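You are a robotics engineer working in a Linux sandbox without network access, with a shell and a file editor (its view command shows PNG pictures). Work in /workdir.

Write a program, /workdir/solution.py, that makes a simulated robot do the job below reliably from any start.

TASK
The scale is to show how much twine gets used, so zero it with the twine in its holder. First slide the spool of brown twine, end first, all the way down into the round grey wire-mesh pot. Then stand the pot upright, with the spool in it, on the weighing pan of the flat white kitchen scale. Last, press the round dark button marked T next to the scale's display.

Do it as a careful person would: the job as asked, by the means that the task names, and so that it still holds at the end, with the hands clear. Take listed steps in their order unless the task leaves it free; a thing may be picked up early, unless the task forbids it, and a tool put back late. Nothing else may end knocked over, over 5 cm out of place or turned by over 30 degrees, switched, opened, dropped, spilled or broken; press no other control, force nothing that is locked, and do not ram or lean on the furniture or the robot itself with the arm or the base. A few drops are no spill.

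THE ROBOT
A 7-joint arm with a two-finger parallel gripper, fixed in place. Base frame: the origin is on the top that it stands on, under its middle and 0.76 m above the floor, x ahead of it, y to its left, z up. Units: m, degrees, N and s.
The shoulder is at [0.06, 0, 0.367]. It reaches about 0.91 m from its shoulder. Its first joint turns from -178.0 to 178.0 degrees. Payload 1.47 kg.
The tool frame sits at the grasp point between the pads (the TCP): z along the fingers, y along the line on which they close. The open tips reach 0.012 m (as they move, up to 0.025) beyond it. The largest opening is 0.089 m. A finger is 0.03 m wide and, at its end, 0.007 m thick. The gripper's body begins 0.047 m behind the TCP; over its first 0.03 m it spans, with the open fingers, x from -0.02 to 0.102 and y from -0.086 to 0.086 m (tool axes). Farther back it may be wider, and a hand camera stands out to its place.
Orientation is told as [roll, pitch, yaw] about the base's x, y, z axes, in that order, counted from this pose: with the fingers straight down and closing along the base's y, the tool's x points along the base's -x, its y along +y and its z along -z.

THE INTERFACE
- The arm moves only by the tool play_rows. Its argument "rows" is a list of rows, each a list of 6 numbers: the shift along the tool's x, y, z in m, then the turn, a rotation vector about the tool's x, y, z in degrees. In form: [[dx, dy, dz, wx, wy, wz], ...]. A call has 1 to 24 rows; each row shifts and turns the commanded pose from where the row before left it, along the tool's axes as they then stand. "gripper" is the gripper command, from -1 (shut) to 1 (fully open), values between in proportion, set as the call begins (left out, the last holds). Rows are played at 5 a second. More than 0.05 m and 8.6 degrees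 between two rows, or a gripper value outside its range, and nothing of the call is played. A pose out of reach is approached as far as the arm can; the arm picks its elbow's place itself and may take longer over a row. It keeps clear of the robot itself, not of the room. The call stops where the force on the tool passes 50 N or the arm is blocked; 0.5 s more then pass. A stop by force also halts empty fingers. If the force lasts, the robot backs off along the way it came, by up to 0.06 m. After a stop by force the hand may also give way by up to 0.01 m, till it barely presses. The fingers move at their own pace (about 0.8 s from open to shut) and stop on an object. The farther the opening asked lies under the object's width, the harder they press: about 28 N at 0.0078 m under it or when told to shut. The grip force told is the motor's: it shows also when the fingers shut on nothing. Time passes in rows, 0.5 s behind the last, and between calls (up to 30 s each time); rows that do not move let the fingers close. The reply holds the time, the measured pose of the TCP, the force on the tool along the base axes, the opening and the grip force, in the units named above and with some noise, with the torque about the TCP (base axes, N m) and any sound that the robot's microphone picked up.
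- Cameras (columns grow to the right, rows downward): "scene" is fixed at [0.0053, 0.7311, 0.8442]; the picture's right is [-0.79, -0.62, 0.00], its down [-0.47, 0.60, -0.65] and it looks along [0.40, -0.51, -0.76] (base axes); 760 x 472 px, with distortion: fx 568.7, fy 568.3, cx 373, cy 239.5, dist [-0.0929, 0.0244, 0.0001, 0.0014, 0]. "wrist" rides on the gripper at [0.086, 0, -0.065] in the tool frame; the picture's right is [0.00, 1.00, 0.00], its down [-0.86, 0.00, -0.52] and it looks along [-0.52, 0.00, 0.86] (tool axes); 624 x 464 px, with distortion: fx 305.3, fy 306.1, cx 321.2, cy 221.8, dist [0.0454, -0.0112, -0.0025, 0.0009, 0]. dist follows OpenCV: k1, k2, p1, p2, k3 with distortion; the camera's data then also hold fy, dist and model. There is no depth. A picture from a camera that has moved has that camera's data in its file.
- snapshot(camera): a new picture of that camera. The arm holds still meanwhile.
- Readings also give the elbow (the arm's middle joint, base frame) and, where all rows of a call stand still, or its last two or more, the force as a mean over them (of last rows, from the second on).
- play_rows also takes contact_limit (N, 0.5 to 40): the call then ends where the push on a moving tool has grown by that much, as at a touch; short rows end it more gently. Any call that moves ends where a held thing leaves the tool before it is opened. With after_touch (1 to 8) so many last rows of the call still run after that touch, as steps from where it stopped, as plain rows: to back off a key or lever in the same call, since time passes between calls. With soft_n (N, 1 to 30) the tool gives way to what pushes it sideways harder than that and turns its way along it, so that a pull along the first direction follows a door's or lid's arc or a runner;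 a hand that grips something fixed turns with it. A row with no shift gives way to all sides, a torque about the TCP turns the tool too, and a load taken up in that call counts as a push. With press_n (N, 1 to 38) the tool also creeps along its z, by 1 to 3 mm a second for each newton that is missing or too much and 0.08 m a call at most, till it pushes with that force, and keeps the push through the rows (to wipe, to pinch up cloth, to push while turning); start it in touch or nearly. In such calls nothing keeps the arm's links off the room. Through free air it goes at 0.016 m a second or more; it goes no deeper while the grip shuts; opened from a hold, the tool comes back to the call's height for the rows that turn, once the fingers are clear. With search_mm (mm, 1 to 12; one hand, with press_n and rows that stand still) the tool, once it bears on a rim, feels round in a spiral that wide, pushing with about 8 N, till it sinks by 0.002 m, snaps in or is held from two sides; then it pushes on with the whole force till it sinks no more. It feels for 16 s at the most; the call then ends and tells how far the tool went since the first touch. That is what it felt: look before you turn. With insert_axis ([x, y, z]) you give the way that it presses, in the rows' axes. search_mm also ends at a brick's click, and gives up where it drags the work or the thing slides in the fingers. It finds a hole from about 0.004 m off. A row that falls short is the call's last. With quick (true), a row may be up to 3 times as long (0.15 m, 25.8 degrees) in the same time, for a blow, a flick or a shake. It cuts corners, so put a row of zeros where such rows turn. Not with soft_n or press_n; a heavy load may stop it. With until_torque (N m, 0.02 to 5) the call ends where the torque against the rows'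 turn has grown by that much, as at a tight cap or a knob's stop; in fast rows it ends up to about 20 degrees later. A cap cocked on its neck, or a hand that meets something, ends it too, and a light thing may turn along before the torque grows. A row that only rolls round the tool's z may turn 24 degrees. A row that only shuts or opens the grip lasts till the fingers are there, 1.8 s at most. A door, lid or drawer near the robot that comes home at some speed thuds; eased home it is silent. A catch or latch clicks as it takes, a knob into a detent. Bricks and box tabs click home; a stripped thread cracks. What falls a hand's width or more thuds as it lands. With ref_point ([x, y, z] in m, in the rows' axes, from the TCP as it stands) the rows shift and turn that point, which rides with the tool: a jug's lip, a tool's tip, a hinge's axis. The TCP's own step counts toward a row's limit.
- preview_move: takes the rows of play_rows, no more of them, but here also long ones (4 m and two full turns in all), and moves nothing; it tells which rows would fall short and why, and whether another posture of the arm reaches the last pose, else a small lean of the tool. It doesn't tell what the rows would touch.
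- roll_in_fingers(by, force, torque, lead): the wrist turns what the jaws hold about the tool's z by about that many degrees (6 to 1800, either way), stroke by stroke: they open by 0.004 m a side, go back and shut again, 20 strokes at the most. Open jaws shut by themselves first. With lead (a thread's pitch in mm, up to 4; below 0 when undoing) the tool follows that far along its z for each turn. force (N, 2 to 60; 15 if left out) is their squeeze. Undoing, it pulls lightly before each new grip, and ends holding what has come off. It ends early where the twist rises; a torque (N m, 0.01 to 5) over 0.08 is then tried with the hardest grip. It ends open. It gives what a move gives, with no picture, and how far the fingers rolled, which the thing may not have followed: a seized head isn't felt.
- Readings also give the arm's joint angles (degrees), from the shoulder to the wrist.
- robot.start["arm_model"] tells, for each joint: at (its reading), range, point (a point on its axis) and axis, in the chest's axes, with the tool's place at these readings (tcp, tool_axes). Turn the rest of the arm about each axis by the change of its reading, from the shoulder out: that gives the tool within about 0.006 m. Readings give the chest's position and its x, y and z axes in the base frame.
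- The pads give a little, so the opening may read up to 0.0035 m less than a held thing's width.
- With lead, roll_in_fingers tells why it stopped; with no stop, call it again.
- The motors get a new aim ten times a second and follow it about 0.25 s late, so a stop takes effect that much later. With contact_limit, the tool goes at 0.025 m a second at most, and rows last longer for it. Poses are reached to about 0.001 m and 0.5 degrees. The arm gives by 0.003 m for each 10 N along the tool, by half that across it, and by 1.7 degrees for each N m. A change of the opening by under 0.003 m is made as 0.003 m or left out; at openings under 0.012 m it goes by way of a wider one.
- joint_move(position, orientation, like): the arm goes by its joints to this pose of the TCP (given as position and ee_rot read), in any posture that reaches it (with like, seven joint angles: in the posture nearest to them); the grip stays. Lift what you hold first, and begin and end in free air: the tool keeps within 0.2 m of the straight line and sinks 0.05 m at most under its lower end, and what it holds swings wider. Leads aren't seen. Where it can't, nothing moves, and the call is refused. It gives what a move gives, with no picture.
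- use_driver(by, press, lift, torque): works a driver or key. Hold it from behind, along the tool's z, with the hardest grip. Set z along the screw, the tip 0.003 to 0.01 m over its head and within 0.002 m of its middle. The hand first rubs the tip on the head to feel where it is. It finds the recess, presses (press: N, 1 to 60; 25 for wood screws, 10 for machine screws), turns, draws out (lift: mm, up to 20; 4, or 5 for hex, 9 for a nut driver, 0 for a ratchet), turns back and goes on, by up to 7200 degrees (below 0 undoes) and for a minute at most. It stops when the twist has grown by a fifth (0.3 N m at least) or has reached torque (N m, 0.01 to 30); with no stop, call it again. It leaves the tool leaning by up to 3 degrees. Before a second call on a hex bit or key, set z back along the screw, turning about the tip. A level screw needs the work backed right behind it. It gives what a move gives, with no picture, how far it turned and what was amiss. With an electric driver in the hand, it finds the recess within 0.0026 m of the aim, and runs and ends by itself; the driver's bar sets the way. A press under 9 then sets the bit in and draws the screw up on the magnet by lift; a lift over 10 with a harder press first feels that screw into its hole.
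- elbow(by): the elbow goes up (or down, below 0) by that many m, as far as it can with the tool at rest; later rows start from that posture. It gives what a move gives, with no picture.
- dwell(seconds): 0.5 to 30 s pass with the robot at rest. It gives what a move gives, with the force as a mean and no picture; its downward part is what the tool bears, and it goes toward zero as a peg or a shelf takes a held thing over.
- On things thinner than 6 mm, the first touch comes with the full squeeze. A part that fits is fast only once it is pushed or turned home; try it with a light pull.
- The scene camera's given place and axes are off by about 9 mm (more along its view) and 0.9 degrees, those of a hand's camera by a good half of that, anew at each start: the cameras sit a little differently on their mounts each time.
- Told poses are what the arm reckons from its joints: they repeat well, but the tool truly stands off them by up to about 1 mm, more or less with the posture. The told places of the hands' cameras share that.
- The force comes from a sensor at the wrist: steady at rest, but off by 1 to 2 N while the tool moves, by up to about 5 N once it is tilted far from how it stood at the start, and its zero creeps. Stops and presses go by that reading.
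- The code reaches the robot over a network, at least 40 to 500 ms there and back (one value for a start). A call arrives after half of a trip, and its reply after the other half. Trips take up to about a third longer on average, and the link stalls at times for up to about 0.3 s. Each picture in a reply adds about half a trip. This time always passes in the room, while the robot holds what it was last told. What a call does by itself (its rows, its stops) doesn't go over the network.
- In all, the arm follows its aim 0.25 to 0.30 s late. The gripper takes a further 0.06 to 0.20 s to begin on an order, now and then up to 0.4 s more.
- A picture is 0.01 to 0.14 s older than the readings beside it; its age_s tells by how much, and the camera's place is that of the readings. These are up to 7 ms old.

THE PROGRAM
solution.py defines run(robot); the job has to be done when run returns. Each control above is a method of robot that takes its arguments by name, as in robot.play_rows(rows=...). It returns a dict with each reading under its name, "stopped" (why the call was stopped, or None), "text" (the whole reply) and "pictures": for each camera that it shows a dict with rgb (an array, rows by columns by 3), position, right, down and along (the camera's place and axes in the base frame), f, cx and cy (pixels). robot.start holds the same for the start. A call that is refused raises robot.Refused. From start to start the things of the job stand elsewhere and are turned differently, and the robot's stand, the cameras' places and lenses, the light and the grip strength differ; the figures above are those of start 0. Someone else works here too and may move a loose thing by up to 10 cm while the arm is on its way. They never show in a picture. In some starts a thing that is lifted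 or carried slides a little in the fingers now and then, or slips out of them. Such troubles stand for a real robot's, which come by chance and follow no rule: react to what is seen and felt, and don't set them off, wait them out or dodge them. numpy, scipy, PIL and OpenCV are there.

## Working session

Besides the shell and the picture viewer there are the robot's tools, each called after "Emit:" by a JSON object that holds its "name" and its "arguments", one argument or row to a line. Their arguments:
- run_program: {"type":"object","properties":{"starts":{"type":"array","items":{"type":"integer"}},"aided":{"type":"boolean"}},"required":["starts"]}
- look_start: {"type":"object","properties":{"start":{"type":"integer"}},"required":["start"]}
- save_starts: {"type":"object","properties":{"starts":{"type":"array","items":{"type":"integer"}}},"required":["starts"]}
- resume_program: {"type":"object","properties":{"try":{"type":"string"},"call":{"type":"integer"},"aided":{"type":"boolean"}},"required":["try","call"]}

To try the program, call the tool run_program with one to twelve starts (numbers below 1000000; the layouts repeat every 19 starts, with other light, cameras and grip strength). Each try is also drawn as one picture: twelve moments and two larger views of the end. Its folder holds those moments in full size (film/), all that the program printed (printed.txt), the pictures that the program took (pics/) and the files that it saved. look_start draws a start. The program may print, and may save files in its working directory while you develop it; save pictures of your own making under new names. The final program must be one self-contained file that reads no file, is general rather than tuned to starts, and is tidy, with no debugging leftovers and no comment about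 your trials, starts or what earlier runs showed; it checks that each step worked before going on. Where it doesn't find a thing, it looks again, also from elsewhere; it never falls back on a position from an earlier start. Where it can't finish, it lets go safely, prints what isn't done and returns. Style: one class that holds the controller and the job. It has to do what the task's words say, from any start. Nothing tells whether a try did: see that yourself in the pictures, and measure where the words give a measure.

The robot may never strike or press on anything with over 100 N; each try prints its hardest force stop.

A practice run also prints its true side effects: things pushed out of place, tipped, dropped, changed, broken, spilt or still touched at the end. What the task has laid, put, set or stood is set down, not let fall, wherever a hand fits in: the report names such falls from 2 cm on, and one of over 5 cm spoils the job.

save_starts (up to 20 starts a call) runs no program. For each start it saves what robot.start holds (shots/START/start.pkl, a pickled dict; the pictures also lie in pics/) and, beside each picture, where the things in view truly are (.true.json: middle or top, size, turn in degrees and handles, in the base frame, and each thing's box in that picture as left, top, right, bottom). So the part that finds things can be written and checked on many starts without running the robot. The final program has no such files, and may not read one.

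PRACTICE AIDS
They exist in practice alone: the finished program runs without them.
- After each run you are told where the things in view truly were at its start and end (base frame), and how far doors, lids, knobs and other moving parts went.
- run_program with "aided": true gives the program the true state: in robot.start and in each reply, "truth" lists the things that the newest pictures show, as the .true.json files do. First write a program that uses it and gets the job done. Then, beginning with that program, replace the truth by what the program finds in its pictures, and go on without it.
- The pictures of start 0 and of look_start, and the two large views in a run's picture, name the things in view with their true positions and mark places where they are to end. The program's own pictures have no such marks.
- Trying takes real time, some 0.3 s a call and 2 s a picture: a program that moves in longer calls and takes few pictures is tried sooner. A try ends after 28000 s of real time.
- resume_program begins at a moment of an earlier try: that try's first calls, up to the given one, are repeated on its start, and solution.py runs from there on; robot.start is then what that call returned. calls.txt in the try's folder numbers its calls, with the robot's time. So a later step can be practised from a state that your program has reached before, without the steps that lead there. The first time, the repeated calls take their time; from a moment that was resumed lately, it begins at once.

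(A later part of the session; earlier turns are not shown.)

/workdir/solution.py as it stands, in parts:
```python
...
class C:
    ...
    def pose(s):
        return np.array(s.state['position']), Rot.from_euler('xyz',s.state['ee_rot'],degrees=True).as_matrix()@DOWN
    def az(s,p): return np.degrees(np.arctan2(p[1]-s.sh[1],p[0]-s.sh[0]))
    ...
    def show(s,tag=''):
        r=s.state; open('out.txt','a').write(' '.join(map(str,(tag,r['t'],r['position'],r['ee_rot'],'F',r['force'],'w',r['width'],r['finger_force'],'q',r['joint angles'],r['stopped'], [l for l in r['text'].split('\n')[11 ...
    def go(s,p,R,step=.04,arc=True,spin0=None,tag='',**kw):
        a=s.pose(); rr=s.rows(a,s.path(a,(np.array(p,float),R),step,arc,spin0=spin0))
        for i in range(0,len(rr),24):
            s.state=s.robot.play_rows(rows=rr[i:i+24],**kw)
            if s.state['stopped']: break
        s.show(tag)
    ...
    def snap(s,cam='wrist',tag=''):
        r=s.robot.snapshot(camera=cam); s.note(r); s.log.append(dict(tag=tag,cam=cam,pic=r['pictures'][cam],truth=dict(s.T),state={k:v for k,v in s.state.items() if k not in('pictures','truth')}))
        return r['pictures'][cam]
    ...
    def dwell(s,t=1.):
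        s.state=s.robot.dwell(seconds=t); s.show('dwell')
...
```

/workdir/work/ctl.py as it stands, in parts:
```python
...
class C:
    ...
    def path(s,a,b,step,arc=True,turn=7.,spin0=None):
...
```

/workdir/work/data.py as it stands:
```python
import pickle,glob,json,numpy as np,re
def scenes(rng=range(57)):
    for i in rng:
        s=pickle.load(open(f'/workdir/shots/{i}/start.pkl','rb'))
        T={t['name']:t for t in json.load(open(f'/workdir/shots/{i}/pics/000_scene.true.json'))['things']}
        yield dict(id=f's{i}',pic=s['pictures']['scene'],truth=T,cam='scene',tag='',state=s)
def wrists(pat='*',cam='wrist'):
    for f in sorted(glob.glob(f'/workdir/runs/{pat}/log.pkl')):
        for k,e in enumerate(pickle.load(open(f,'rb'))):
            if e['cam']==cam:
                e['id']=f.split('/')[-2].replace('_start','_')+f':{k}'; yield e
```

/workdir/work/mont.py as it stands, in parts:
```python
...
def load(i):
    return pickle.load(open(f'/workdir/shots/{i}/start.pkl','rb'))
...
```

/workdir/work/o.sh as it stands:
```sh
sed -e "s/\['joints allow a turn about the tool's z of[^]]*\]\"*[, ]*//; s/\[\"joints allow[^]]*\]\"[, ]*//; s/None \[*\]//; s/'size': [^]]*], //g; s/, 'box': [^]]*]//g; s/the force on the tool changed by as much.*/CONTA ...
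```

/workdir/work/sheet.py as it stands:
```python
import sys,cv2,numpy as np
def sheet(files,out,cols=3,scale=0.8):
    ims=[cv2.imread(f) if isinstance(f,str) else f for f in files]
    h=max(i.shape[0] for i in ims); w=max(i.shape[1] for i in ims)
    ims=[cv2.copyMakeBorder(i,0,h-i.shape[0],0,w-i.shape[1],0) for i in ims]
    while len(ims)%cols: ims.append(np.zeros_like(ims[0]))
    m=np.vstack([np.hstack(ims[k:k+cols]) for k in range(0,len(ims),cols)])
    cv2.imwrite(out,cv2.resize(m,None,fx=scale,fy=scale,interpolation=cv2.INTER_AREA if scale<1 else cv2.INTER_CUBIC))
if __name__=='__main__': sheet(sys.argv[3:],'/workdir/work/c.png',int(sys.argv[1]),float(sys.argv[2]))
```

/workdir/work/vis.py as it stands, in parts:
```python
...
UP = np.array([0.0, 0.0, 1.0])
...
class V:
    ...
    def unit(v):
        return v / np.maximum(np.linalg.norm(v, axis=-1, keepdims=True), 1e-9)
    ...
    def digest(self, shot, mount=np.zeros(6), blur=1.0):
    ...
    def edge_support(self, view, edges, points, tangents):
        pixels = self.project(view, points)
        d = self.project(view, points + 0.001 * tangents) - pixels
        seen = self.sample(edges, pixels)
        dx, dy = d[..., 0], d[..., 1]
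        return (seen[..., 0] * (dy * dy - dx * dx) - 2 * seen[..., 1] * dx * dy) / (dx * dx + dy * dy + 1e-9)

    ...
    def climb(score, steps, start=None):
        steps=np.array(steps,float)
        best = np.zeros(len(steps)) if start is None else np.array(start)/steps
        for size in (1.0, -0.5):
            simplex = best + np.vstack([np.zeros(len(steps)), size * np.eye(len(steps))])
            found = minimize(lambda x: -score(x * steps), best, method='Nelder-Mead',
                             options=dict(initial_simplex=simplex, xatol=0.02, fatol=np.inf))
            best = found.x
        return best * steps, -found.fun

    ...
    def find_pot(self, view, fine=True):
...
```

View /workdir/work/c.png

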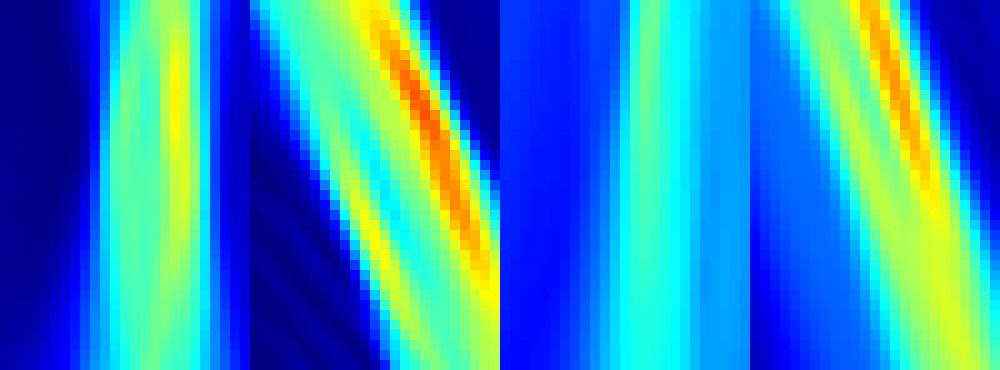

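```bash
cd /workdir
cat > work/a.py <<'E'
import sys,time; sys.path.insert(0,'work')
from data import *; from vis import *; from sheet import *
np.set_printoptions(precision=1,suppress=True,linewidth=170)
v=V(); M=pickle.load(open('work/mounts.pkl','rb')); rng=np.random.default_rng(0)
ang=np.arange(72)*2*np.pi/72; out=np.c_[np.cos(ang),np.sin(ang),0*ang]; tan=np.float32(np.cross(UP,out))
def band(w,c,R,z,a,b):
    P=c+[0,0,z-.049]+R*out; ac=v.unit(np.cross(tan,P-w.origin))
    h=a*np.abs((ac*out).sum(1))+b*np.abs(ac[:,2]); return np.float32(P+np.array([1,-1])[:,None,None]*ac*h[:,None])
def fit(w,c,mode,wb,gb):
    ray=v.unit(c+[0,0,.046]-w.origin); B=np.c_[np.eye(3)[:,:2],ray*np.linalg.norm(c-w.origin)/.07]
    for step,n in ((.0007,5),(.0002,4)):
        sh=np.float32(np.mgrid[-n:n+1,-n:n+1,-n:n+1].reshape(3,-1).T*step@B.T); s=0
        for g,wt in (((.039,.0953,.0011,.003),1),(gb,wb)):
            E=np.maximum(v.edge_support(w,w.fine_edges,band(w,c,*g)+sh[:,None,None],tan),0)
            s=s+wt*(E.mean((1,2)) if mode==0 else np.sqrt(E[:,0]*E[:,1]).mean(1) if mode==1 else np.sqrt(E).mean((1,2)))
        c=c+sh[s.argmax()]
    return c
W=[]
for n in M:
    L=list(wrists(f'007_start{n}'))
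    for e in L[:4]:
        if e['truth']['pen pot']['centre']==L[0]['truth']['pen pot']['centre']:
            w=v.digest(e['pic'],M[n][:6],2); t=np.array(e['truth']['pen pot']['centre'])+np.r_[M[n][6:8],0]; W.append((w,t,v.find_pot(w,False)[0]))
E=np.array([c-t for w,t,c in W])*1e3; print('coarse',E.mean(0),E.std(0),np.abs(E).max(0))
for mode in (0,1,2):
  for wb,gb in ((0,(.039,.005,.001,.0045)),(.5,(.039,.005,.001,.0045)),(.5,(.039,.0065,.001,.003)),(.5,(.039,.004,.001,.004))):
    E=np.array([fit(w,c,mode,wb,gb)-t for w,t,c in W])*1e3; print(mode,wb,gb,E.mean(0),E.std(0),np.abs(E).max(0))
E
time python3 work/a.py
```

```text
coarse [0.8 0.2 8. ] [1.2 1.4 2.2] [ 2.5  4.1 11.7]
0 0 (0.039, 0.005, 0.001, 0.0045) [ 0.4 -0.1  2.3] [0.9 1.1 1.4] [2.1 3.2 4.2]
0 0.5 (0.039, 0.005, 0.001, 0.0045) [ 0.4 -0.1  2.3] [0.9 1.2 1.3] [1.9 3.3 4.2]
0 0.5 (0.039, 0.0065, 0.001, 0.003) [ 0.4 -0.1  2.4] [1.  1.2 1.4] [2.  3.4 4.6]
0 0.5 (0.039, 0.004, 0.001, 0.004) [ 0.4 -0.1  2.4] [1.  1.2 1.4] [1.9 3.3 4.6]
1 0 (0.039, 0.005, 0.001, 0.0045) [ 0.5 -0.3  2. ] [0.8 0.8 1.6] [1.9 1.8 4. ]
1 0.5 (0.039, 0.005, 0.001, 0.0045) [ 0.4 -0.1  2.3] [1.  1.2 1.4] [1.9 3.4 4.3]
1 0.5 (0.039, 0.0065, 0.001, 0.003) [ 0.5 -0.3  1.9] [0.9 0.8 1.5] [1.9 1.8 4. ]
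1 0.5 (0.039, 0.004, 0.001, 0.004) [ 0.5 -0.3  2.2] [0.8 0.9 1.4] [1.9 1.8 4. ]
2 0 (0.039, 0.005, 0.001, 0.0045) [ 0.4 -0.1  2.3] [0.9 1.1 1.5] [1.9 3.3 4. ]
2 0.5 (0.039, 0.005, 0.001, 0.0045) [ 0.4 -0.1  2.5] [1.  1.2 1.3] [2.1 3.5 4.6]
2 0.5 (0.039, 0.0065, 0.001, 0.003) [ 0.4 -0.1  2.3] [1.  1.2 1.4] [1.9 3.4 4.3]
2 0.5 (0.039, 0.004, 0.001, 0.004) [ 0.4 -0.1  2.5] [1.  1.2 1.3] [2.  3.6 4.9]
real	0m21.012s
user	0m21.669s
sys	0m0.783s
```

```bash
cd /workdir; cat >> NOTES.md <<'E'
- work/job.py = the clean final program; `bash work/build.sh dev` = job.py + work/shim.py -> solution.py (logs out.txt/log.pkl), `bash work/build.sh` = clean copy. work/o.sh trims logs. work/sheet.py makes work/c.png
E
cat > work/job.py <<'E'
"""Put the spool of twine into the mesh pot, stand the pot on the kitchen scale, press T.

Lengths are in metres and angles in degrees.  A pose is (position, axes) of the tool, with the
tool's axes as columns.  The pot and the spool are each known by a centre and an axis; the scale
by [x, y, yaw], where x and y are those of its button.
"""
from types import SimpleNamespace as Record

import cv2
import numpy as np
from scipy.ndimage import maximum_filter
from scipy.optimize import least_squares, minimize
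from scipy.spatial.transform import Rotation

UP = np.array([0.0, 0.0, 1.0])

# The things.  Heights along the pot and the spool count from their centres.
RADIUS = {'pot': 0.040, 'spool': 0.0325}
HALF_HEIGHT = {'pot': 0.049, 'spool': 0.056}
POT_FLOOR = 0.004
POT_RING_RADIUS, POT_RING_HALF_WIDTH = 0.0392, 0.0011
POT_RING_HEIGHTS, POT_RING_HALF_HEIGHTS = (0.0465, -0.0430), (0.0032, 0.0032)
SPOOL_CORE_RADIUS, SPOOL_SHOULDER = 0.0145, 0.050
SPOOL_PROFILE = ((0.0145, 0.056), (0.024, 0.049), (0.0305, 0.041), (0.032, 0.030))

# The scale's top, from its middle, with x to the right of someone reading the display.
SCALE_HALF, SCALE_TOP, SCALE_CORNER = np.array([0.085, 0.110]), 0.018, 0.020
PAN_AT, PAN_HALF = np.array([0.0, 0.018]), np.array([0.073, 0.070])
DISPLAY_AT, DISPLAY_HALF = np.array([0.0, -0.086]), np.array([0.030, 0.012])
BUTTON_AT, BUTTON_RADIUS, BUTTON_TOP = np.array([0.055, -0.086]), 0.009, 0.021

# The robot.
FINGERS_DOWN = np.diag([-1.0, 1.0, -1.0])
FULL_OPENING = 0.0888
FINGER_HALF_WIDTH = 0.015
TIP_BY_OPENING = ((0.0, 0.030, 0.065, 0.080, 0.089), (0.0245, 0.0243, 0.0205, 0.016, 0.0125))
PAD_POINT = np.array([0.0, 0.0, 0.008])
WRIST_BEHIND, WRIST_ASIDE, WRIST_RANGE = 0.247, 0.076, (0.175, 0.641)
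HAND_BALLS = ((0, 0.033, -0.07, 0.024), (0, -0.033, -0.07, 0.024), (0, 0, -0.07, 0.024),
              (0, 0, -0.12, 0.05), (0, 0, -0.17, 0.045), (0, 0, -0.23, 0.05),
              (0.086, 0, -0.067, 0.023), (0.06, 0, -0.10, 0.014), (-0.045, 0, -0.11, 0.025))
PLATE_AT, PLATE_HALF = np.array([0.0, 0.05, 0.05]), np.array([0.13, 0.17, 0.05])
COLUMNS = ((0.06, 0.0, 0.065), (-0.10, 0.17, 0.035))

TRAVEL_HEIGHT = 0.24
CARRY_HEIGHT = 0.035
SPOOL_GRIP_DEPTH = 0.027
POT_GRIP_HEIGHT = 0.029
GOOD_MATCH = {'pot': 0.62, 'spool': 0.74, 'scale': 0.50}


class TwineJob:
    """Sees, plans and moves; raises RuntimeError inside where the job cannot go on."""

    def __init__(self, robot):
        self.robot = robot
        self.readings = robot.start
        self.commanded = self.pose()
        self.shoulder = (np.array(robot.start['chest position'])
                         + np.array(robot.start['arm_model']['point'][1]) @ robot.start['chest axes'])
        self.mount = np.zeros(6)
        self.known = {}
        self.footings = []
        self.held = None
        self.to_do = ['put the spool into the pot', 'stand the pot on the pan', 'zero the scale']
        self.steps_done = 0

    # ------------------------------------------------------------------ the job

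    def run(self):
        try:
            self.work()
            print('Done: the spool is in the pot, the pot is on the pan, and the scale is zeroed.')
        except (RuntimeError, self.robot.Refused) as trouble:
            self.let_go_safely()
            print(f'Stopped, because {trouble}. Not done: {"; ".join(self.to_do[self.steps_done:])}.')

    def work(self):
        """Looks at how things stand and does the first step that is still open, until none is."""
        view = self.digest(self.robot.start['pictures']['scene'])
        for kind in ('pot', 'spool', 'scale'):
            for guess in self.sightings(kind, view)[:1]:
                self.known[kind] = guess
        self.unfold()
        self.calibrate()
        self.locate('scale')
        for _ in range(14):
            self.steps_done = 0
            view = self.locate('pot')
            if self.known['pot'].axis[2] < 0.7:
                self.stand_pot_up()
                continue
            if not self.spool_is_seated(view):
                self.fill_pot()
                continue
            self.steps_done = 1
            if not self.pot_is_on_pan():
                self.move_pot_to_pan()
                continue
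            self.steps_done = 2
            if self.zero_scale():
                return
        raise RuntimeError('it kept going wrong')

    def fill_pot(self):
        if 'spool' not in self.known or not self.known['spool'].in_pot:
            self.locate('spool')
        if not self.pick('spool', self.seat()):
            return
        if self.held.direct and self.carry(self.seat(), self.above_rim()) and self.slide_in():
            return
        if self.held:
            self.set_aside()

    def slide_in(self):
        """Lines the held spool up with the pot, lowers it as far as the fingers can go, lets go."""
        for _ in range(5):
            view = self.look()
            self.measure_held_spool(view)
            aimed_at = self.known['pot']
            pot = self.find_pot_past_spool(view)
            if pot is None or pot.axis[2] < 0.98:
                return False
            self.known['pot'] = pot
            position, axes = self.pose()
            high = self.upright_pose(self.held, self.at(pot.centre, self.above_rim()), self.spin(position, axes))
            settled = self.apart(pot, aimed_at) < 0.006 and np.linalg.norm(high[0] - position) < 0.012
            if not self.move(high, speed=0.06) or not self.held:
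                return False
            if not settled:
                continue
            seated = self.upright_pose(self.held, self.seat(), self.spin(*high))
            touched = self.feel((seated[0] - 0.004 * UP, seated[1]), 3)
            if not self.held:
                return False
            if touched and self.pose()[0][2] - seated[0][2] < 0.022:
                self.release()
                return True
            if not self.move(high, speed=0.06) or not self.held:
                return False
        return False

    def move_pot_to_pan(self):
        if not self.pick('pot', self.stand_on_pan()):
            return
        if self.held.direct:
            for _ in range(3):
                target = self.stand_on_pan()
                if not self.carry(target, HALF_HEIGHT['pot'] + CARRY_HEIGHT):
                    break
                for scale in self.sightings('scale', self.look(), GOOD_MATCH['scale'] - 0.05)[:1]:
                    self.known['scale'] = scale
                if np.linalg.norm(self.stand_on_pan() - target) < 0.012:
                    self.set_down(target)
                    break
        if self.held:
            self.set_aside()

    def stand_pot_up(self):
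        pot = self.known['pot']
        if not self.mouth_is_ahead(pot):
            pot.axis = -pot.axis
        if self.pick('pot', None):
            self.set_aside()

    def zero_scale(self):
        for force in (6, 12, 22, 35):
            self.locate('scale')
            if not self.pot_is_on_pan():
                return False
            clicked = self.press_button(force)
            if self.display_shows_zero(self.locate('scale')) and clicked:
                return self.spool_is_seated(self.locate('pot')) and self.pot_is_on_pan()
        raise RuntimeError('the display did not go to zero')

    def press_button(self, force):
        """Presses straight down with an edge of the shut fingertips; tells if the button gave."""
        button = self.on_scale(self.known['scale'].place, BUTTON_AT, BUTTON_TOP)
        edge = np.array([-FINGER_HALF_WIDTH, 0, self.tip(0)])
        options = []
        for lean in range(20, 66, 5):
            for spin in range(-60, 61, 15):
                axes = self.attitude(button, lean, spin)
                touch = button - axes @ edge
                way = [(touch + 0.012 * UP - back * axes[:, 2] + back * UP, axes) for back in (0.12, 0.05, 0)]
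                strain = max(self.strain(pose, 0, ['scale']) for pose in way + [(touch, axes)])
                options.append((strain, way + [(touch - 0.004 * UP, axes)], None))
        way, _ = self.first_in_reach(options)
        if way is None:
            raise RuntimeError('the button is out of reach')
        self.grip(0)
        clicked = False
        if self.travel(way[0]) and self.move(way[1], speed=0.08) and not self.feel(way[2], 4):
            stroke = (way[3][0] - force * 0.0005 * UP, way[3][1])
            rows = self.rows(self.path(self.commanded, stroke, 0.001))[:23]
            rows.append([*(0.012 * UP @ stroke[1]), 0, 0, 0])
            self.play(rows, contact_limit=force, after_touch=1)
            self.commanded = self.pose()
            clicked = 'click' in self.readings['text']
        self.move(way[1], speed=0.08)
        self.move(way[0])
        self.grip(FULL_OPENING)
        return clicked

    def let_go_safely(self):
        try:
            if self.held:
                self.set_aside()
        except (RuntimeError, self.robot.Refused):
            pass
        try:
            position, axes = self.pose()
            if self.held:
                self.feel((self.at(position, 0.03), axes), 3)
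            self.release()
        except (RuntimeError, self.robot.Refused):
            print('The hand could not be drawn clear.')

    def seat(self):
        return self.known['pot'].centre + (HALF_HEIGHT['spool'] + POT_FLOOR - HALF_HEIGHT['pot']) * UP

    def above_rim(self):
        return self.known['pot'].centre[2] + HALF_HEIGHT['pot'] + HALF_HEIGHT['spool'] + 0.014

    def stand_on_pan(self):
        return self.on_scale(self.known['scale'].place, PAN_AT, SCALE_TOP + HALF_HEIGHT['pot'])

    def pot_is_on_pan(self):
        pot = self.known['pot']
        offset = self.from_scale(pot.centre)[:2] - PAN_AT
        return pot.axis[2] > 0.99 and bool(np.all(np.abs(offset) < PAN_HALF - RADIUS['pot'] - 0.005))

    # ------------------------------------------------------------------ picking and placing

    def pick(self, kind, target):
        """Grips a thing so that it can be stood at target, or failing that somewhere handier."""
        thing = self.known[kind]
        way, held = self.plan_pick(kind, [] if target is None else [target])
        direct = way is not None
        if not direct:
            way, held = self.plan_pick(kind, self.free_spots(kind))
        if way is None:
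            raise RuntimeError(f'the {kind} cannot be gripped where it is')
        ready, grasp = way[1:3]
        if not (self.travel(way[0]) and self.move(ready, speed=0.1)):
            return self.back_off()
        now = self.look_again(kind)
        if now is None or self.apart(now, thing) > 0.008:
            return self.back_off()
        self.known[kind] = now
        shift = now.centre - thing.centre
        ready, grasp = (ready[0] + shift, ready[1]), (grasp[0] + shift, grasp[1])
        if not self.move(ready, speed=0.05) or self.feel(grasp, 3) or not self.still_there(kind, self.look()):
            return self.back_off()
        width = 2 * RADIUS[kind]
        self.grip(width - 0.013)
        if abs(self.readings['width'] - width) > 0.006 or self.readings['finger_force'] < 5:
            return self.back_off()
        held.kind, held.direct = kind, direct
        self.held = held
        del self.known[kind]
        self.move((grasp[0] + CARRY_HEIGHT * UP, grasp[1]), speed=0.06)
        return self.held is not None

    def plan_pick(self, kind, targets):
        """The easiest way to the thing whose grip also serves at one of the targets."""
        thing = self.known[kind]
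        lying = thing.axis[2] < 0.7
        ignore = ['pot', 'spool'] if kind == 'pot' and self.spool_in_pot() else [kind]
        options = []
        for lean in range(-70, 71, 5):
            held = self.hold_for(kind, lean)
            ends = [self.plan_place(kind, held, target) for target in targets]
            end_strain, end = min(ends, key=lambda e: e[0], default=(np.inf, None))
            if end_strain == np.inf:
                continue
            for way_up in ((1, -1) if lying and kind == 'spool' else (1,)):
                frame = self.frame(way_up * thing.axis)
                for roll in range(0, 360, 10):
                    axes = frame @ self.turn('z', roll) @ self.turn('y', -lean) @ np.diag([1.0, -1.0, -1.0])
                    if axes[2, 2] > -0.55 or abs(axes[2, 1]) > 0.45:
                        continue
                    grasp = thing.centre - axes @ held.centre
                    ready = grasp - 0.045 * axes[:, 2] + 0.025 * UP
                    lifted = grasp + (0.11 if lying else CARRY_HEIGHT) * UP
                    way = [(p, axes) for p in (self.at(ready, TRAVEL_HEIGHT), ready, grasp, lifted)]
                    strain = max(self.strain(pose, FULL_OPENING, ignore) for pose in way[1:3])
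                    options.append((strain + end_strain, way + end, held))
        return self.first_in_reach(options)

    def plan_place(self, kind, held, target):
        """Strain and poses, above and down, for the easiest way to stand a held thing at target."""
        rise = 0.11 if kind == 'spool' else CARRY_HEIGHT
        options = []
        for spin in range(-135, 136, 15):
            poses = [self.upright_pose(held, target + lift * UP, spin) for lift in (rise, 0)]
            ignore = ['pot', 'spool'] if kind == 'spool' or self.spool_in_pot() else ['pot']
            options.append((max(self.strain(pose, FULL_OPENING, ignore) for pose in poses), poses))
        return min(options, key=lambda option: option[0])

    def hold_for(self, kind, lean):
        """Where a thing lies in the tool's frame when gripped with the fingers leaning to its axis.

        The spool is taken near its top, as the fingers do not fit between it and the pot's wall.
        """
        sine, cosine = np.sin(np.radians(lean)), np.cos(np.radians(lean))
        axis = np.array([sine, 0, -cosine])
        height = POT_GRIP_HEIGHT
        if kind == 'spool':
            overhang = (self.tip(2 * RADIUS[kind]) - PAD_POINT[2]) * cosine + FINGER_HALF_WIDTH * abs(sine)
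            height = HALF_HEIGHT[kind] - SPOOL_GRIP_DEPTH + overhang
        return Record(centre=PAD_POINT - height * axis, axis=axis)

    def upright_pose(self, held, centre, spin):
        axes = self.attitude(centre, np.degrees(np.arctan2(held.axis[0], -held.axis[2])), spin)
        return centre - axes @ held.centre, axes

    def carry(self, target, height):
        """Brings the held thing upright to this height over target, low over the table if it can."""
        kind = self.held.kind
        strain, poses = self.plan_place(kind, self.held, target)
        if strain == np.inf:
            return False
        end = self.upright_pose(self.held, self.at(target, height), self.spin(*poses[1]))
        position, axes = self.pose()
        if (axes @ self.held.axis)[2] < 0.9:
            lift = max(end[0][2], 0.17) - min(position[2], end[0][2])
            way = [(position + lift * UP, axes), (self.at(end[0], position[2] + lift), end[1]), end]
        else:
            way = self.low_way((position, axes), end)
        return all(self.move(pose, speed=0.1, around=True) and self.held for pose in way)

    def low_way(self, start, end):
        """Waypoints that keep the present height for as long as nothing is in the way."""
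        kind = self.held.kind
        high = max(start[0][2], end[0][2])
        turning = start
        for pose in self.path(start, (self.at(end[0], start[0][2]), end[1]), 0.01, around=True):
            centre = pose[0] + pose[1] @ self.held.centre
            column = centre + np.outer([-1, 0, 1], UP) * HALF_HEIGHT[kind]
            if self.gaps(column, ['scale']).min() < RADIUS[kind] + 0.03 or self.strain(pose, 0.07) == np.inf:
                high = max(high, start[0][2] - centre[2] + HALF_HEIGHT[kind] + 0.112)
                return [turning, (self.at(turning[0], high), turning[1]), (self.at(end[0], high), end[1]), end]
            turning = pose
        return [end]

    def set_down(self, target):
        """Lowers the held thing until it is borne, then lets go."""
        position, axes = self.pose()
        down = self.upright_pose(self.held, target - 0.008 * UP, self.spin(position, axes))
        kind, held = self.held.kind, self.held
        if self.feel((self.at(position, down[0][2]), axes), 3) and self.held:
            position, axes = self.pose()
            self.release()
            self.known[kind] = self.thing(position + axes @ held.centre, UP)
            return True
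        return False

    def set_aside(self):
        kind = self.held.kind
        for spot in self.free_spots(kind)[:3]:
            if not self.held or self.carry(spot, HALF_HEIGHT[kind] + CARRY_HEIGHT) and self.set_down(spot):
                return
        if self.held:
            raise RuntimeError(f'there is no room to set the {kind} down')

    def free_spots(self, kind):
        """Clear places at an easy distance, between places where things have stood on the table."""
        ignore = ['pot', 'spool'] if kind == 'pot' and self.spool_in_pot() else [kind]
        here = self.known[kind].centre if kind in self.known else self.pose()[0]
        spots = [self.at(a + share * (b - a), HALF_HEIGHT[kind]) for i, a in enumerate(self.footings)
                 for b in self.footings[:i] for share in np.linspace(0, 1, 11)]
        spots = [spot for spot in spots if self.gaps(self.at(spot, 0.01)[None], ignore)[0] > RADIUS[kind] + 0.035]
        spots.sort(key=lambda spot: abs(self.distance_out(spot) - 0.45) + 0.5 * np.linalg.norm(spot - here))
        chosen = []
        for spot in spots:
            if all(np.linalg.norm(spot - other) > 0.05 for other in chosen):
                chosen.append(spot)
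        return chosen[:4]

    def release(self):
        self.held = None
        self.back_off()

    def back_off(self):
        """Opens and draws the fingers off whatever is between them."""
        self.grip(FULL_OPENING)
        position, axes = self.pose()
        if position[2] < TRAVEL_HEIGHT - 0.02:
            self.move((position - 0.045 * axes[:, 2] + 0.025 * UP, axes), speed=0.06)
        return False

    def spool_in_pot(self):
        return 'spool' not in self.known or self.known['spool'].in_pot

    # ------------------------------------------------------------------ reach and room

    def strain(self, pose, opening, ignore=()):
        """How awkward a pose is; infinite where it is out of reach or the hand has no room."""
        position, axes = pose
        outward = self.turn('z', self.bearing(position))[:, 0] + 0.5 * UP
        aside = self.unit(outward - (outward @ axes[:, 2]) * axes[:, 2])
        stretch = np.linalg.norm(position - WRIST_BEHIND * axes[:, 2] - WRIST_ASIDE * aside - self.shoulder)
        spin = self.spin(position, axes)
        if not WRIST_RANGE[0] < stretch < WRIST_RANGE[1] or abs(spin) > 150:
            return np.inf
        balls = self.hand_balls(opening)
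        centres = position + balls[:, :3] @ axes.T
        room = (np.minimum(self.gaps(centres, ignore), centres[:, 2] + 0.005) - balls[:, 3]).min()
        if room < 0.004:
            return np.inf
        tilt = np.degrees(np.arccos(np.clip(-axes[2, 2], -1, 1)))
        return ((spin / 70) ** 2 + (tilt / 35) ** 2 + 4 * self.ramp(room, 0.025, 0.004) ** 2
                + 2 * self.ramp(stretch, WRIST_RANGE[1] - 0.025, WRIST_RANGE[1]) ** 2
                + 2 * self.ramp(stretch, WRIST_RANGE[0] + 0.03, WRIST_RANGE[0]) ** 2)

    def hand_balls(self, opening):
        """The hand as balls, [x, y, z, radius] in the tool's frame."""
        tip, half = self.tip(opening), opening / 2
        finger = [(x, half + 0.0035, tip - 0.004, 0.005) for x in (-0.011, 0.011)]
        finger += [(x, half + 0.007, tip - 0.03, 0.009) for x in (-0.008, 0.008)]
        finger += [(0, 0.033 + 0.8 * half, tip - 0.062, 0.017)]
        return np.vstack([finger, np.array(finger) * [1, -1, 1, 1], HAND_BALLS])

    def gaps(self, points, ignore=()):
        """Distance of each point to the nearest of the robot's stand and the known things."""
        def outside(excess):
            return np.linalg.norm(np.maximum(excess, 0), axis=1)

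        gaps = [outside(np.abs(points - PLATE_AT) - PLATE_HALF)]
        gaps += [np.hypot(points[:, 0] - x, points[:, 1] - y) - radius for x, y, radius in COLUMNS]
        for kind, thing in self.known.items():
            if kind in ignore:
                continue
            if kind == 'scale':
                gaps.append(outside(np.abs(self.from_scale(points)) - [*SCALE_HALF, SCALE_TOP]))
            else:
                along = (points - thing.centre) @ thing.axis
                across = np.linalg.norm(points - thing.centre - along[:, None] * thing.axis, axis=1)
                gaps.append(outside(np.c_[across - RADIUS[kind], np.abs(along) - HALF_HEIGHT[kind]]))
        return np.min(gaps, axis=0)

    def first_in_reach(self, options):
        """Of (strain, waypoints, extra) options, the least strained that the arm can follow."""
        for strain, way, extra in sorted(options, key=lambda option: option[0])[:25]:
            if strain == np.inf:
                break
            poses = [self.commanded]
            for pose in way:
                poses += self.path(poses[-1], pose, 0.2, around=True, turn=45)
            rows = self.rows(poses[1:])
            if len(rows) <= 24 and 'would fall short' not in self.robot.preview_move(rows=rows)['text']:
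                return way, extra
        return None, None

    # ------------------------------------------------------------------ moving

    def pose(self):
        axes = Rotation.from_euler('xyz', self.readings['ee_rot'], degrees=True).as_matrix() @ FINGERS_DOWN
        return np.array(self.readings['position'], float), axes

    def attitude(self, point, lean, spin=0):
        """Tool axes with the camera facing away from the shoulder, turned by spin, fingers leaning out."""
        return self.turn('z', self.bearing(point) + spin) @ self.turn('y', -lean) @ np.diag([1.0, -1.0, -1.0])

    def bearing(self, point):
        return np.degrees(np.arctan2(point[1] - self.shoulder[1], point[0] - self.shoulder[0]))

    def distance_out(self, point):
        return np.hypot(point[0] - self.shoulder[0], point[1] - self.shoulder[1])

    def spin(self, position, axes):
        return (np.degrees(np.arctan2(axes[0, 1], -axes[1, 1])) - self.bearing(position) + 180) % 360 - 180

    def path(self, start, end, step, around=False, turn=6.0):
        """Poses from start to end: straight, or around the robot's own column."""
        swing = self.bearing(end[0]) - self.bearing(start[0])
        heading = swing + self.spin(*end) - self.spin(*start)
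        rest = Rotation.from_matrix(start[1].T @ self.turn('z', -heading) @ end[1]).as_rotvec()
        swing *= around
        first, last = start[0] - self.shoulder, self.turn('z', -swing) @ (end[0] - self.shoulder)
        length = np.hypot(np.linalg.norm(last - first),
                          np.radians(swing) * max(self.distance_out(start[0]), self.distance_out(end[0])))
        count = int(max(1, np.ceil(length / step), np.ceil((abs(heading) + np.degrees(np.linalg.norm(rest))) / turn)))
        return [(self.shoulder + self.turn('z', share * swing) @ (first + share * (last - first)),
                 self.turn('z', share * heading) @ start[1] @ Rotation.from_rotvec(share * rest).as_matrix())
                for share in np.arange(1, count + 1) / count]

    def rows(self, poses):
        rows = []
        for (here, axes), (there, next_axes) in zip([self.commanded] + poses, poses):
            turn = Rotation.from_matrix(axes.T @ next_axes).as_rotvec(degrees=True)
            rows.append([*((there - here) @ axes), *turn])
        return rows

    def play(self, rows, **options):
        """Plays rows; tells whether they all ran.  A thing that has slipped out is given up."""
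        rows = [[float(value) for value in row] for row in rows]
        for first in range(0, len(rows), 24):
            self.readings = self.robot.play_rows(rows=rows[first:first + 24], **options)
            lost = self.held and ('left the tool' in self.readings['text']
                                  or self.readings['width'] < 2 * RADIUS[self.held.kind] - 0.009)
            if lost or self.readings['stopped']:
                self.commanded = self.pose()
                if lost:
                    self.note_slip()
                return False
        return True

    def note_slip(self):
        position, axes = self.pose()
        kind = self.held.kind
        self.known[kind] = self.thing(self.at(position + axes @ self.held.centre, HALF_HEIGHT[kind]), UP)
        self.release()
        self.robot.dwell(seconds=1.5)

    def move(self, pose, speed=0.2, around=False):
        """Goes to a pose through free air; tells whether the tool got there."""
        for _ in range(2):
            if not self.play(self.rows(self.path(self.commanded, pose, speed / 5, around))):
                return False
            position, axes = self.pose()
            miss = np.linalg.norm(position - pose[0]), Rotation.from_matrix(axes.T @ pose[1]).magnitude()
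            if miss[0] < 0.0016 and miss[1] < np.radians(0.9):
                self.commanded = pose
                return True
            self.commanded = position, axes
        return miss[0] < 0.004 and miss[1] < np.radians(2)

    def feel(self, pose, force):
        """Creeps straight to a pose; tells whether something stopped the tool on the way."""
        if not self.play(self.rows(self.path(self.commanded, pose, 0.005, turn=1.0)), contact_limit=force):
            return True
        arrived = np.linalg.norm(self.pose()[0] - pose[0]) < 0.004
        self.commanded = pose if arrived else self.pose()
        return not arrived

    def travel(self, pose):
        """Goes to a pose by way of a height that clears the things on the table."""
        position, axes = self.commanded
        if position[2] < TRAVEL_HEIGHT - 0.015:
            self.move((self.at(position, TRAVEL_HEIGHT), axes))
        high = self.at(pose[0], max(pose[0][2], TRAVEL_HEIGHT)), pose[1]
        if not self.move(high, around=True) and not self.readings['stopped']:
            self.unfold()
            self.move(high, around=True)
        return self.move(pose) if pose[0][2] < TRAVEL_HEIGHT else np.linalg.norm(self.pose()[0] - pose[0]) < 0.004

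    def unfold(self):
        """Rises and takes the plain posture: elbow up, camera facing away from the shoulder."""
        position, axes = self.pose()
        self.move((self.at(position, 0.33), axes))
        bearing = float(np.clip(self.bearing(position), -110, 110))
        home = self.at(self.shoulder + 0.40 * self.turn('z', bearing)[:, 0], 0.33)
        orientation = Rotation.from_matrix(self.attitude(home, 0) @ FINGERS_DOWN).as_euler('xyz', degrees=True)
        self.readings = self.robot.joint_move(position=home.tolist(), orientation=orientation.tolist(),
                                              like=[bearing, 0, 0, 120, 0, 60, 0])
        self.commanded = self.pose()

    def grip(self, opening):
        if opening < FULL_OPENING or self.readings['width'] < FULL_OPENING - 0.001:
            self.play([[0] * 6] * 3, gripper=2 * opening / FULL_OPENING - 1)

    def hover(self, point, spin=0, aside=0.0):
        """Goes where the hand's camera has a good view of a point on the table."""
        options = []
        for lean in range(-30, 56, 5):
            axes = self.attitude(point, lean, spin)
            position = self.at(point, 0.06) - 0.18 * axes[:, 2] + aside * axes[:, 1]
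            pose = self.at(position, max(position[2], TRAVEL_HEIGHT)), axes
            options.append((self.strain(pose, FULL_OPENING), pose))
        strain, pose = min(options, key=lambda option: option[0])
        return strain < np.inf and self.travel(pose)

    # ------------------------------------------------------------------ looking

    def look(self, camera='wrist'):
        shot = self.robot.snapshot(camera=camera)['pictures'][camera]
        return self.digest(shot, self.mount, blur=2.0) if camera == 'wrist' else self.digest(shot)

    def locate(self, kind):
        """Finds a thing and measures it from above; returns the view in which it was measured."""
        for guess in self.guesses(kind):
            for _ in range(3):
                self.hover(guess.centre)
                view = self.look()
                found = self.sightings(kind, view, GOOD_MATCH[kind])
                if not found:
                    break
                thing = min(found, key=lambda one: 0.5 * np.linalg.norm(one.centre - guess.centre) - one.match)
                if np.linalg.norm((thing.centre - guess.centre)[:2]) < 0.05:
                    self.known[kind] = thing
                    if thing.axis[2] > 0.99 and all(np.linalg.norm(thing.centre - p) > 0.05 for p in self.footings):
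                        self.footings.append(thing.centre)
                    return view
                guess = thing
        raise RuntimeError(f'the {kind} is nowhere to be seen')

    def guesses(self, kind):
        """Where to look: where it last was, then what the fixed camera and a look round suggest."""
        last = self.known.get(kind)
        if last:
            yield last
        yield from self.sightings(kind, self.look('scene'), GOOD_MATCH[kind] - 0.1)[:2]
        bearing = self.bearing(last.centre if last else self.pose()[0])
        for angle in sorted(range(-120, 121, 40), key=lambda angle: abs(angle - bearing)):
            point = self.at(self.shoulder + 0.40 * self.turn('z', angle)[:, 0], 0.38)
            if self.travel((point, self.attitude(point, 38))):
                for camera in ('wrist', 'scene'):
                    yield from self.sightings(kind, self.look(camera), GOOD_MATCH[kind] - 0.05)[:1]

    def look_again(self, kind):
        """The thing as seen from here, or None if it is not about where it was."""
        thing = self.known[kind]
        view = self.look()
        if kind == 'pot':
            now = self.fit_pot(view, thing.centre, thing.axis)
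        elif thing.in_pot:
            now = self.fit_spool_freely(view, thing.centre, thing.axis)
        else:
            now = self.fit_spool(view, thing.centre, thing.axis)
        now.axis = now.axis * np.sign(now.axis @ thing.axis)
        return now if now.match > GOOD_MATCH[kind] - 0.15 else None

    def still_there(self, kind, view):
        thing = self.known[kind]
        if kind == 'pot':
            return self.pot_match(view, thing.centre, thing.axis) > 0.25
        return self.spool_quality(view, thing.centre, thing.axis) > 0.55

    def calibrate(self):
        """Works out how the hand's camera really sits, from views of the pot from three sides."""
        for _ in range(4):
            self.mount = np.zeros(6)
            views = [self.locate('pot')]
            pot = self.known['pot']
            for spin, aside in ((-75, 0.05), (75, -0.05)):
                if self.hover(pot.centre, spin, aside) or self.hover(pot.centre, spin / 2):
                    views.append(self.look())
            found = [(view, self.sightings('pot', view, GOOD_MATCH['pot'] - 0.1)) for view in views]
            seen = [(view, (pots[0].ranged - view.origin) @ view.axes) for view, pots in found if pots]

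            def misfit(x):
                errors = [x[:3] / [0.005, 0.005, 0.010], x[3:6] / np.radians(0.4)]
                for view, point in seen:
                    expected = (np.array([*x[6:], pot.centre[2]]) - view.origin) @ view.axes
                    error = Rotation.from_rotvec(x[3:6]).apply(point) + x[:3] - expected
                    ray = self.unit(point)
                    errors += [(error - (error @ ray) * ray) / 0.0007, [error @ ray / 0.002]]
                return np.concatenate(errors)

            fit = least_squares(misfit, [0] * 6 + [*pot.centre[:2]])
            if len(seen) == 3 and np.abs(fit.fun).max() < 4:
                self.mount = fit.x[:6]
                pot.centre[:2] = fit.x[6:]
                return
        raise RuntimeError('the views of the pot do not agree')

    def sightings(self, kind, view, least=0.4):
        """The things of a kind that a picture seems to show, the likeliest first."""
        found = {'pot': self.find_pots, 'spool': self.find_spools, 'scale': self.find_scales}[kind](view)
        return sorted((one for one in found if one.match > least), key=lambda one: -one.match)

    # ------------------------------------------------------------------ seeing the pot

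    def pot_rings(self, axis, count):
        """Points on the rim and on the foot ring, from the centre, with tangents and outward normals."""
        angles = np.arange(2 * count) * 2 * np.pi / count
        outward = np.c_[np.cos(angles), np.sin(angles)] @ self.frame(axis)[:, :2].T
        points = POT_RING_RADIUS * outward + np.outer(np.repeat(POT_RING_HEIGHTS, count), axis)
        return np.float32(points), np.float32(np.cross(axis, outward)), outward

    def pot_match(self, view, centres, axis, count=60):
        """How much of the pot's two rings shows as edges, leaving out what twine hides."""
        points, tangents, _ = self.pot_rings(axis, count)
        support, free = self.edge_support(view, view.wide_edges, np.float32(centres)[..., None, :] + points, tangents)
        return (support * free).sum(axis=-1) / np.maximum(free.sum(axis=-1), 1.3 * count)

    def find_pots(self, view):
        found = self.search_pot(view, [UP], HALF_HEIGHT['pot'], 0.003)
        if max((pot.match for pot in found), default=0) < GOOD_MATCH['pot']:
            level = [self.turn('z', yaw)[:, 0] for yaw in range(0, 180, 12)]
            found += self.search_pot(view, level, RADIUS['pot'], 0.005)
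        return found

    def search_pot(self, view, axes, height, step):
        grid, shown = self.table_grid(view, height, step)
        if not shown.any():
            return []
        parts = np.array_split(grid[shown], shown.sum() // 4000 + 1)
        scores = np.zeros((len(axes), *shown.shape))
        for score, axis in zip(scores, axes):
            score[shown] = np.concatenate([self.pot_match(view, part, axis, 20) for part in parts])
        return [self.fit_pot(view, grid[i].astype(float), axes[scores[:, i[0], i[1]].argmax()])
                for i in self.peaks(scores.max(axis=0), 4, 9)]

    def fit_pot(self, view, centre, axis):
        """Fits the rings roughly in any pose, then finely, and rests the pot on what is under it."""
        frame = self.frame(axis)
        shifts = np.c_[np.eye(3)[:, :2], self.unit(centre - view.origin)]

        def placed(x):
            return centre + shifts @ x[:3], self.unit(frame @ [x[3], x[4], 1])

        def score(x):
            return self.pot_match(view, *placed(x)) - (x[2] / 0.12) ** 2 - (x[3] ** 2 + x[4] ** 2)

        x, match = self.climb(score, [0.002, 0.002, 0.005, 0.03, 0.03])
        centre, axis = placed(x)
        if axis[2] > np.cos(np.radians(7)):
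            centre, axis = centre + POT_RING_HEIGHTS[0] * (axis - UP), UP
        elif abs(axis[2]) < 0.2:
            axis = self.unit(axis * [1, 1, 0])
        ranged = self.fit_ring_edges(view, centre, axis) if match > 0.4 else centre
        height = HALF_HEIGHT['pot'] * abs(axis[2]) + RADIUS['pot'] * np.hypot(*axis[:2])
        if 'scale' in self.known and np.all(np.abs(self.from_scale(ranged)[:2]) < SCALE_HALF):
            height += SCALE_TOP
        ray = ranged + POT_RING_HEIGHTS[0] * axis[2] * axis - view.origin
        pot = self.thing(ranged + ray * (height - ranged[2]) / ray[2], axis, match)
        pot.ranged = ranged
        return pot

    def fit_ring_edges(self, view, centre, axis):
        """The centre at which both edges of each ring show best."""
        count = 60
        points, tangents, outward = self.pot_rings(axis, count)
        ray = centre + POT_RING_HEIGHTS[0] * axis[2] * axis - view.origin
        across = self.unit(np.cross(tangents, centre + points - view.origin))
        half = (POT_RING_HALF_WIDTH * np.abs((across * outward).sum(axis=1))
                + np.repeat(POT_RING_HALF_HEIGHTS, count) * np.abs(across @ axis))
        edges = np.float32([points + side * half[:, None] * across for side in (1, -1)])
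        weights = np.repeat([1.0, 0.5 if axis[2] > 0.7 else 1.0], count)
        for step, reach in ((0.0007, 5), (0.0002, 4)):
            lattice = np.mgrid[(slice(-reach, reach + 1),) * 3].reshape(3, -1).T * step
            centres = centre + lattice @ [[1, 0, 0], [0, 1, 0], ray / 0.06]
            support, _ = self.edge_support(view, view.fine_edges, np.float32(centres)[:, None, None] + edges, tangents)
            centre = centres[np.argmax(np.sqrt(np.maximum(support, 0).prod(axis=1)) @ weights)]
        return centre

    def find_pot_past_spool(self, view):
        """The pot as seen past the held spool or, failing that, roughly by the fixed camera."""
        position, axes = self.pose()
        outline = self.spool_outline(view, position + axes @ self.held.centre, axes @ self.held.axis)
        hidden = cv2.fillConvexPoly(np.zeros(view.shade.shape, np.uint8), np.int32(outline), 1)
        hidden = cv2.dilate(hidden, np.ones((7, 7), np.uint8)) > 0
        view.wide_edges[hidden] = view.fine_edges[hidden] = 0
        pot = self.fit_pot(view, self.known['pot'].centre, UP)
        if pot.match > GOOD_MATCH['pot'] - 0.12:
            return pot
        found = self.sightings('pot', view, GOOD_MATCH['pot'] - 0.05)
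        return found[0] if found else None

    def mouth_is_ahead(self, pot):
        """Whether a lying pot's axis points to its mouth: of its two ends, the floor looks plain."""
        roughness = []
        for end in (1, -1):
            middle = pot.centre + end * HALF_HEIGHT['pot'] * pot.axis
            self.hover(middle + end * 0.10 * pot.axis - 0.06 * self.turn('z', self.bearing(middle))[:, 0])
            view = self.look()
            lattice = np.mgrid[-1:1:30j, -1:1:30j].reshape(2, -1).T
            disc = middle + 0.028 * lattice[np.hypot(*lattice.T) < 1] @ self.frame(pot.axis)[:, :2].T
            pixels = self.project(view, disc)
            grain = np.abs(view.shade - cv2.GaussianBlur(view.shade, (0, 0), 2))
            roughness.append(np.median(self.sample(grain, pixels)) + 0.1 * self.sample(view.brown, pixels).mean())
        return roughness[0] > roughness[1]

    # ------------------------------------------------------------------ seeing the spool

    def spool_outline(self, view, centre, axis):
        angles = np.arange(32) * np.pi / 16
        ring = np.c_[np.cos(angles), np.sin(angles)] @ self.frame(axis)[:, :2].T
        points = [centre + radius * ring + end * height * axis for radius, height in SPOOL_PROFILE for end in (1, -1)]
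        return cv2.convexHull(self.project(view, np.concatenate(points)))[:, 0]

    @staticmethod
    def silhouette(view, outline, margin=0):
        """A soft mask of a convex outline, and the part of the picture that the mask covers."""
        size = np.array(view.shade.shape[::-1])
        low = np.clip(np.floor(outline.min(axis=0)) - margin - 1, 0, size - 1).astype(int)
        high = np.clip(np.ceil(outline.max(axis=0)) + margin + 2, low + 1, size).astype(int)
        mask = np.zeros((high - low)[::-1], np.uint8)
        cv2.fillConvexPoly(mask, np.int32((outline - low) * 16), 255, cv2.LINE_AA, 4)
        return mask / np.float32(255), np.s_[low[1]:high[1], low[0]:high[0]]

    def spool_cover(self, view, centre, axis):
        """Brown pixels less other pixels inside the spool's outline; dark ones count as neither."""
        mask, part = self.silhouette(view, self.spool_outline(view, centre, axis))
        return float((mask * (2 * view.brown[part] - 1) * view.lit[part]).sum())

    def spool_quality(self, view, centre, axis):
        """The share of brown inside the spool's outline less that in a band around it."""
        outline = self.spool_outline(view, centre, axis)
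        area = cv2.contourArea(outline)
        margin = int(min(0.15 * np.sqrt(area), 15)) + 1
        mask, part = self.silhouette(view, outline, margin)
        band = cv2.dilate(mask, cv2.getStructuringElement(cv2.MORPH_ELLIPSE, (2 * margin + 1,) * 2)) - mask
        brown = view.brown[part] * view.lit[part]
        inside = (mask * brown).sum() / max((mask * view.lit[part]).sum(), 0.4 * area, 1)
        return float(inside - (band * brown).sum() / max(band.sum(), 1))

    def find_spools(self, view):
        grid, shown = self.table_grid(view, 0.045, 0.004)
        brown = np.float32(self.sample(view.brown * view.lit, self.project(view, grid)) * shown)
        blobs = cv2.GaussianBlur(brown, (0, 0), 5) - cv2.GaussianBlur(brown, (0, 0), 14) - 0.08
        level = [self.turn('z', yaw)[:, 0] for yaw in range(0, 180, 30)]
        found = []
        for i in self.peaks(blobs * shown, 4, 11):
            centre = grid[i].astype(float)
            lying = max(level, key=lambda axis: self.spool_cover(view, self.resting(centre, axis), axis))
            fits = [self.fit_spool(view, centre, axis) for axis in (UP, lying)]
            found.append(max(fits, key=lambda one: self.spool_cover(view, one.centre, one.axis) * (1 + 0.03 * one.axis[2])))
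        return found

    def fit_spool(self, view, centre, axis):
        """Fits the spool at rest: on its end, tipped onto its shoulder, or on its side."""
        frame = self.frame(axis)

        def placed(x):
            tipped = self.unit(frame @ [x[2], x[3], 1])
            return self.resting(centre + [x[0], x[1], 0], tipped), tipped

        x, _ = self.climb(lambda x: self.spool_cover(view, *placed(x)), [0.005, 0.005, 0.12, 0.12])
        centre, axis = placed(x)
        axis = axis * np.copysign(1, axis[2])
        if axis[2] > np.cos(np.radians(9)):
            axis = UP
        elif axis[2] < 0.35:
            axis = self.unit(axis * [1, 1, 0])
        x, _ = self.climb(lambda x: self.spool_cover(view, self.resting(centre + [*x, 0], axis), axis), [0.002] * 2)
        centre = self.resting(centre + [*x, 0], axis)
        return self.thing(centre, axis, self.spool_quality(view, centre, axis))

    def resting(self, point, axis):
        """The centre of the spool resting over a point with this axis."""
        side, up = np.hypot(*axis[:2]), abs(axis[2])
        height = max(SPOOL_CORE_RADIUS * side + HALF_HEIGHT['spool'] * up, RADIUS['spool'] * side + SPOOL_SHOULDER * up)
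        if 'scale' in self.known and np.all(np.abs(self.from_scale(point)[:2]) < SCALE_HALF):
            height += SCALE_TOP
        return self.at(point, height)

    def fit_spool_freely(self, view, centre, axis):
        """Fits the spool where the pot, not the table, holds it."""
        shift, _ = self.climb(lambda x: self.spool_cover(view, centre + x, axis), [0.003, 0.003, 0.006])
        spool = self.thing(centre + shift, axis, self.spool_quality(view, centre + shift, axis))
        spool.in_pot = True
        return spool

    def spool_is_seated(self, view):
        spool = self.fit_spool_freely(view, self.seat(), self.known['pot'].axis)
        offset = spool.centre - self.seat()
        if spool.match > 0.45 and np.hypot(*offset[:2]) < 0.025:
            self.known['spool'] = spool
            return offset[2] < 0.02
        if 'spool' in self.known:
            self.known['spool'].in_pot = False
        return False

    def measure_held_spool(self, view):
        """Takes in how far the spool has slid and swung between the pads."""
        position, axes = self.pose()
        held = self.held

        def placed(x):
            swing = self.turn('y', x[2])
            return PAD_POINT + swing @ (held.centre - PAD_POINT) + [x[0], 0, x[1]], swing @ held.axis

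        def score(x):
            centre, axis = placed(x)
            return self.spool_cover(view, position + axes @ centre, axes @ axis)

        held.centre, held.axis = placed(self.climb(score, [0.002, 0.003, 3])[0])

    # ------------------------------------------------------------------ seeing the scale

    def on_scale(self, place, xy, height=SCALE_TOP):
        xy = np.asarray(xy) - BUTTON_AT
        points = np.concatenate([xy, np.full(xy.shape[:-1] + (1,), height)], axis=-1)
        return points @ self.turn('z', place[2]).T + [place[0], place[1], 0]

    def from_scale(self, points):
        place = self.known['scale'].place
        return (points - [place[0], place[1], 0]) @ self.turn('z', place[2]) + [*BUTTON_AT, 0]

    @staticmethod
    def box_edges(middle, half, corner, count):
        sides = (([1, 0], [0, 1]), ([1, 0], [0, -1]), ([0, 1], [1, 0]), ([0, 1], [-1, 0]))
        along = np.linspace(-1, 1, count)[:, None]
        points = [middle + half * side + along * (half - corner) * run for run, side in sides]
        return np.concatenate(points), np.repeat([run for run, _ in sides], count, axis=0)

    def find_scales(self, view):
        """Takes dark spots on a plain ground as the button, and turns the scale's outline about them."""
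        step = 0.002
        grid, shown = self.table_grid(view, BUTTON_TOP, step)
        shade = self.sample(view.shade, self.project(view, grid))
        radius = step * np.hypot(*np.mgrid[-10:11, -10:11])
        disc, band = np.float32(radius < BUTTON_RADIUS), np.float32(np.abs(radius - 0.015) < 0.003)
        inner, outer, square = (cv2.filter2D(image, -1, kernel / kernel.sum())
                                for image, kernel in ((shade, disc), (shade, band), (shade ** 2, band)))
        spots = (outer - inner - 2 * np.sqrt(np.abs(square - outer ** 2))) * shown

        angles = np.arange(32) * np.pi / 16
        ring = np.c_[np.cos(angles), np.sin(angles)]
        parts = [self.box_edges(0, SCALE_HALF, SCALE_CORNER, 24), self.box_edges(DISPLAY_AT, DISPLAY_HALF, 0.003, 8),
                 (BUTTON_AT + BUTTON_RADIUS * ring, ring[:, ::-1] * [-1, 1])]
        points, tangents = (np.concatenate(part) for part in zip(*parts))
        weights = np.concatenate([np.full(len(part[0]), share / len(part[0])) for part, share in zip(parts, (0.5, 0.25, 0.25))])

        def match(place):
            support, _ = self.edge_support(view, view.wide_edges, self.on_scale(place, points),
                                           tangents @ self.turn('z', place[2])[:, :2].T)
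            return support @ weights

        starts = [max(([*grid[i][:2], yaw] for yaw in range(0, 360, 3)), key=match) for i in self.peaks(spots, 24, 9)]
        found = []
        for start in sorted(starts, key=match)[-4:]:
            place, score = self.climb(match, [0.001, 0.001, 1], start)
            scale = self.thing(self.on_scale(place, [0.02, -0.03]), UP, score)
            scale.place = place
            found.append(scale)
        return found

    def display_shows_zero(self, view):
        """Whether the display's text, which is centred, is as short as '0 g'."""
        x, y = np.meshgrid(np.arange(-0.029, 0.0291, 0.0005), np.arange(-0.009, 0.0091, 0.0005))
        points = self.on_scale(self.known['scale'].place, DISPLAY_AT + np.dstack([x, y]))
        shade = self.sample(view.shade, self.project(view, points))
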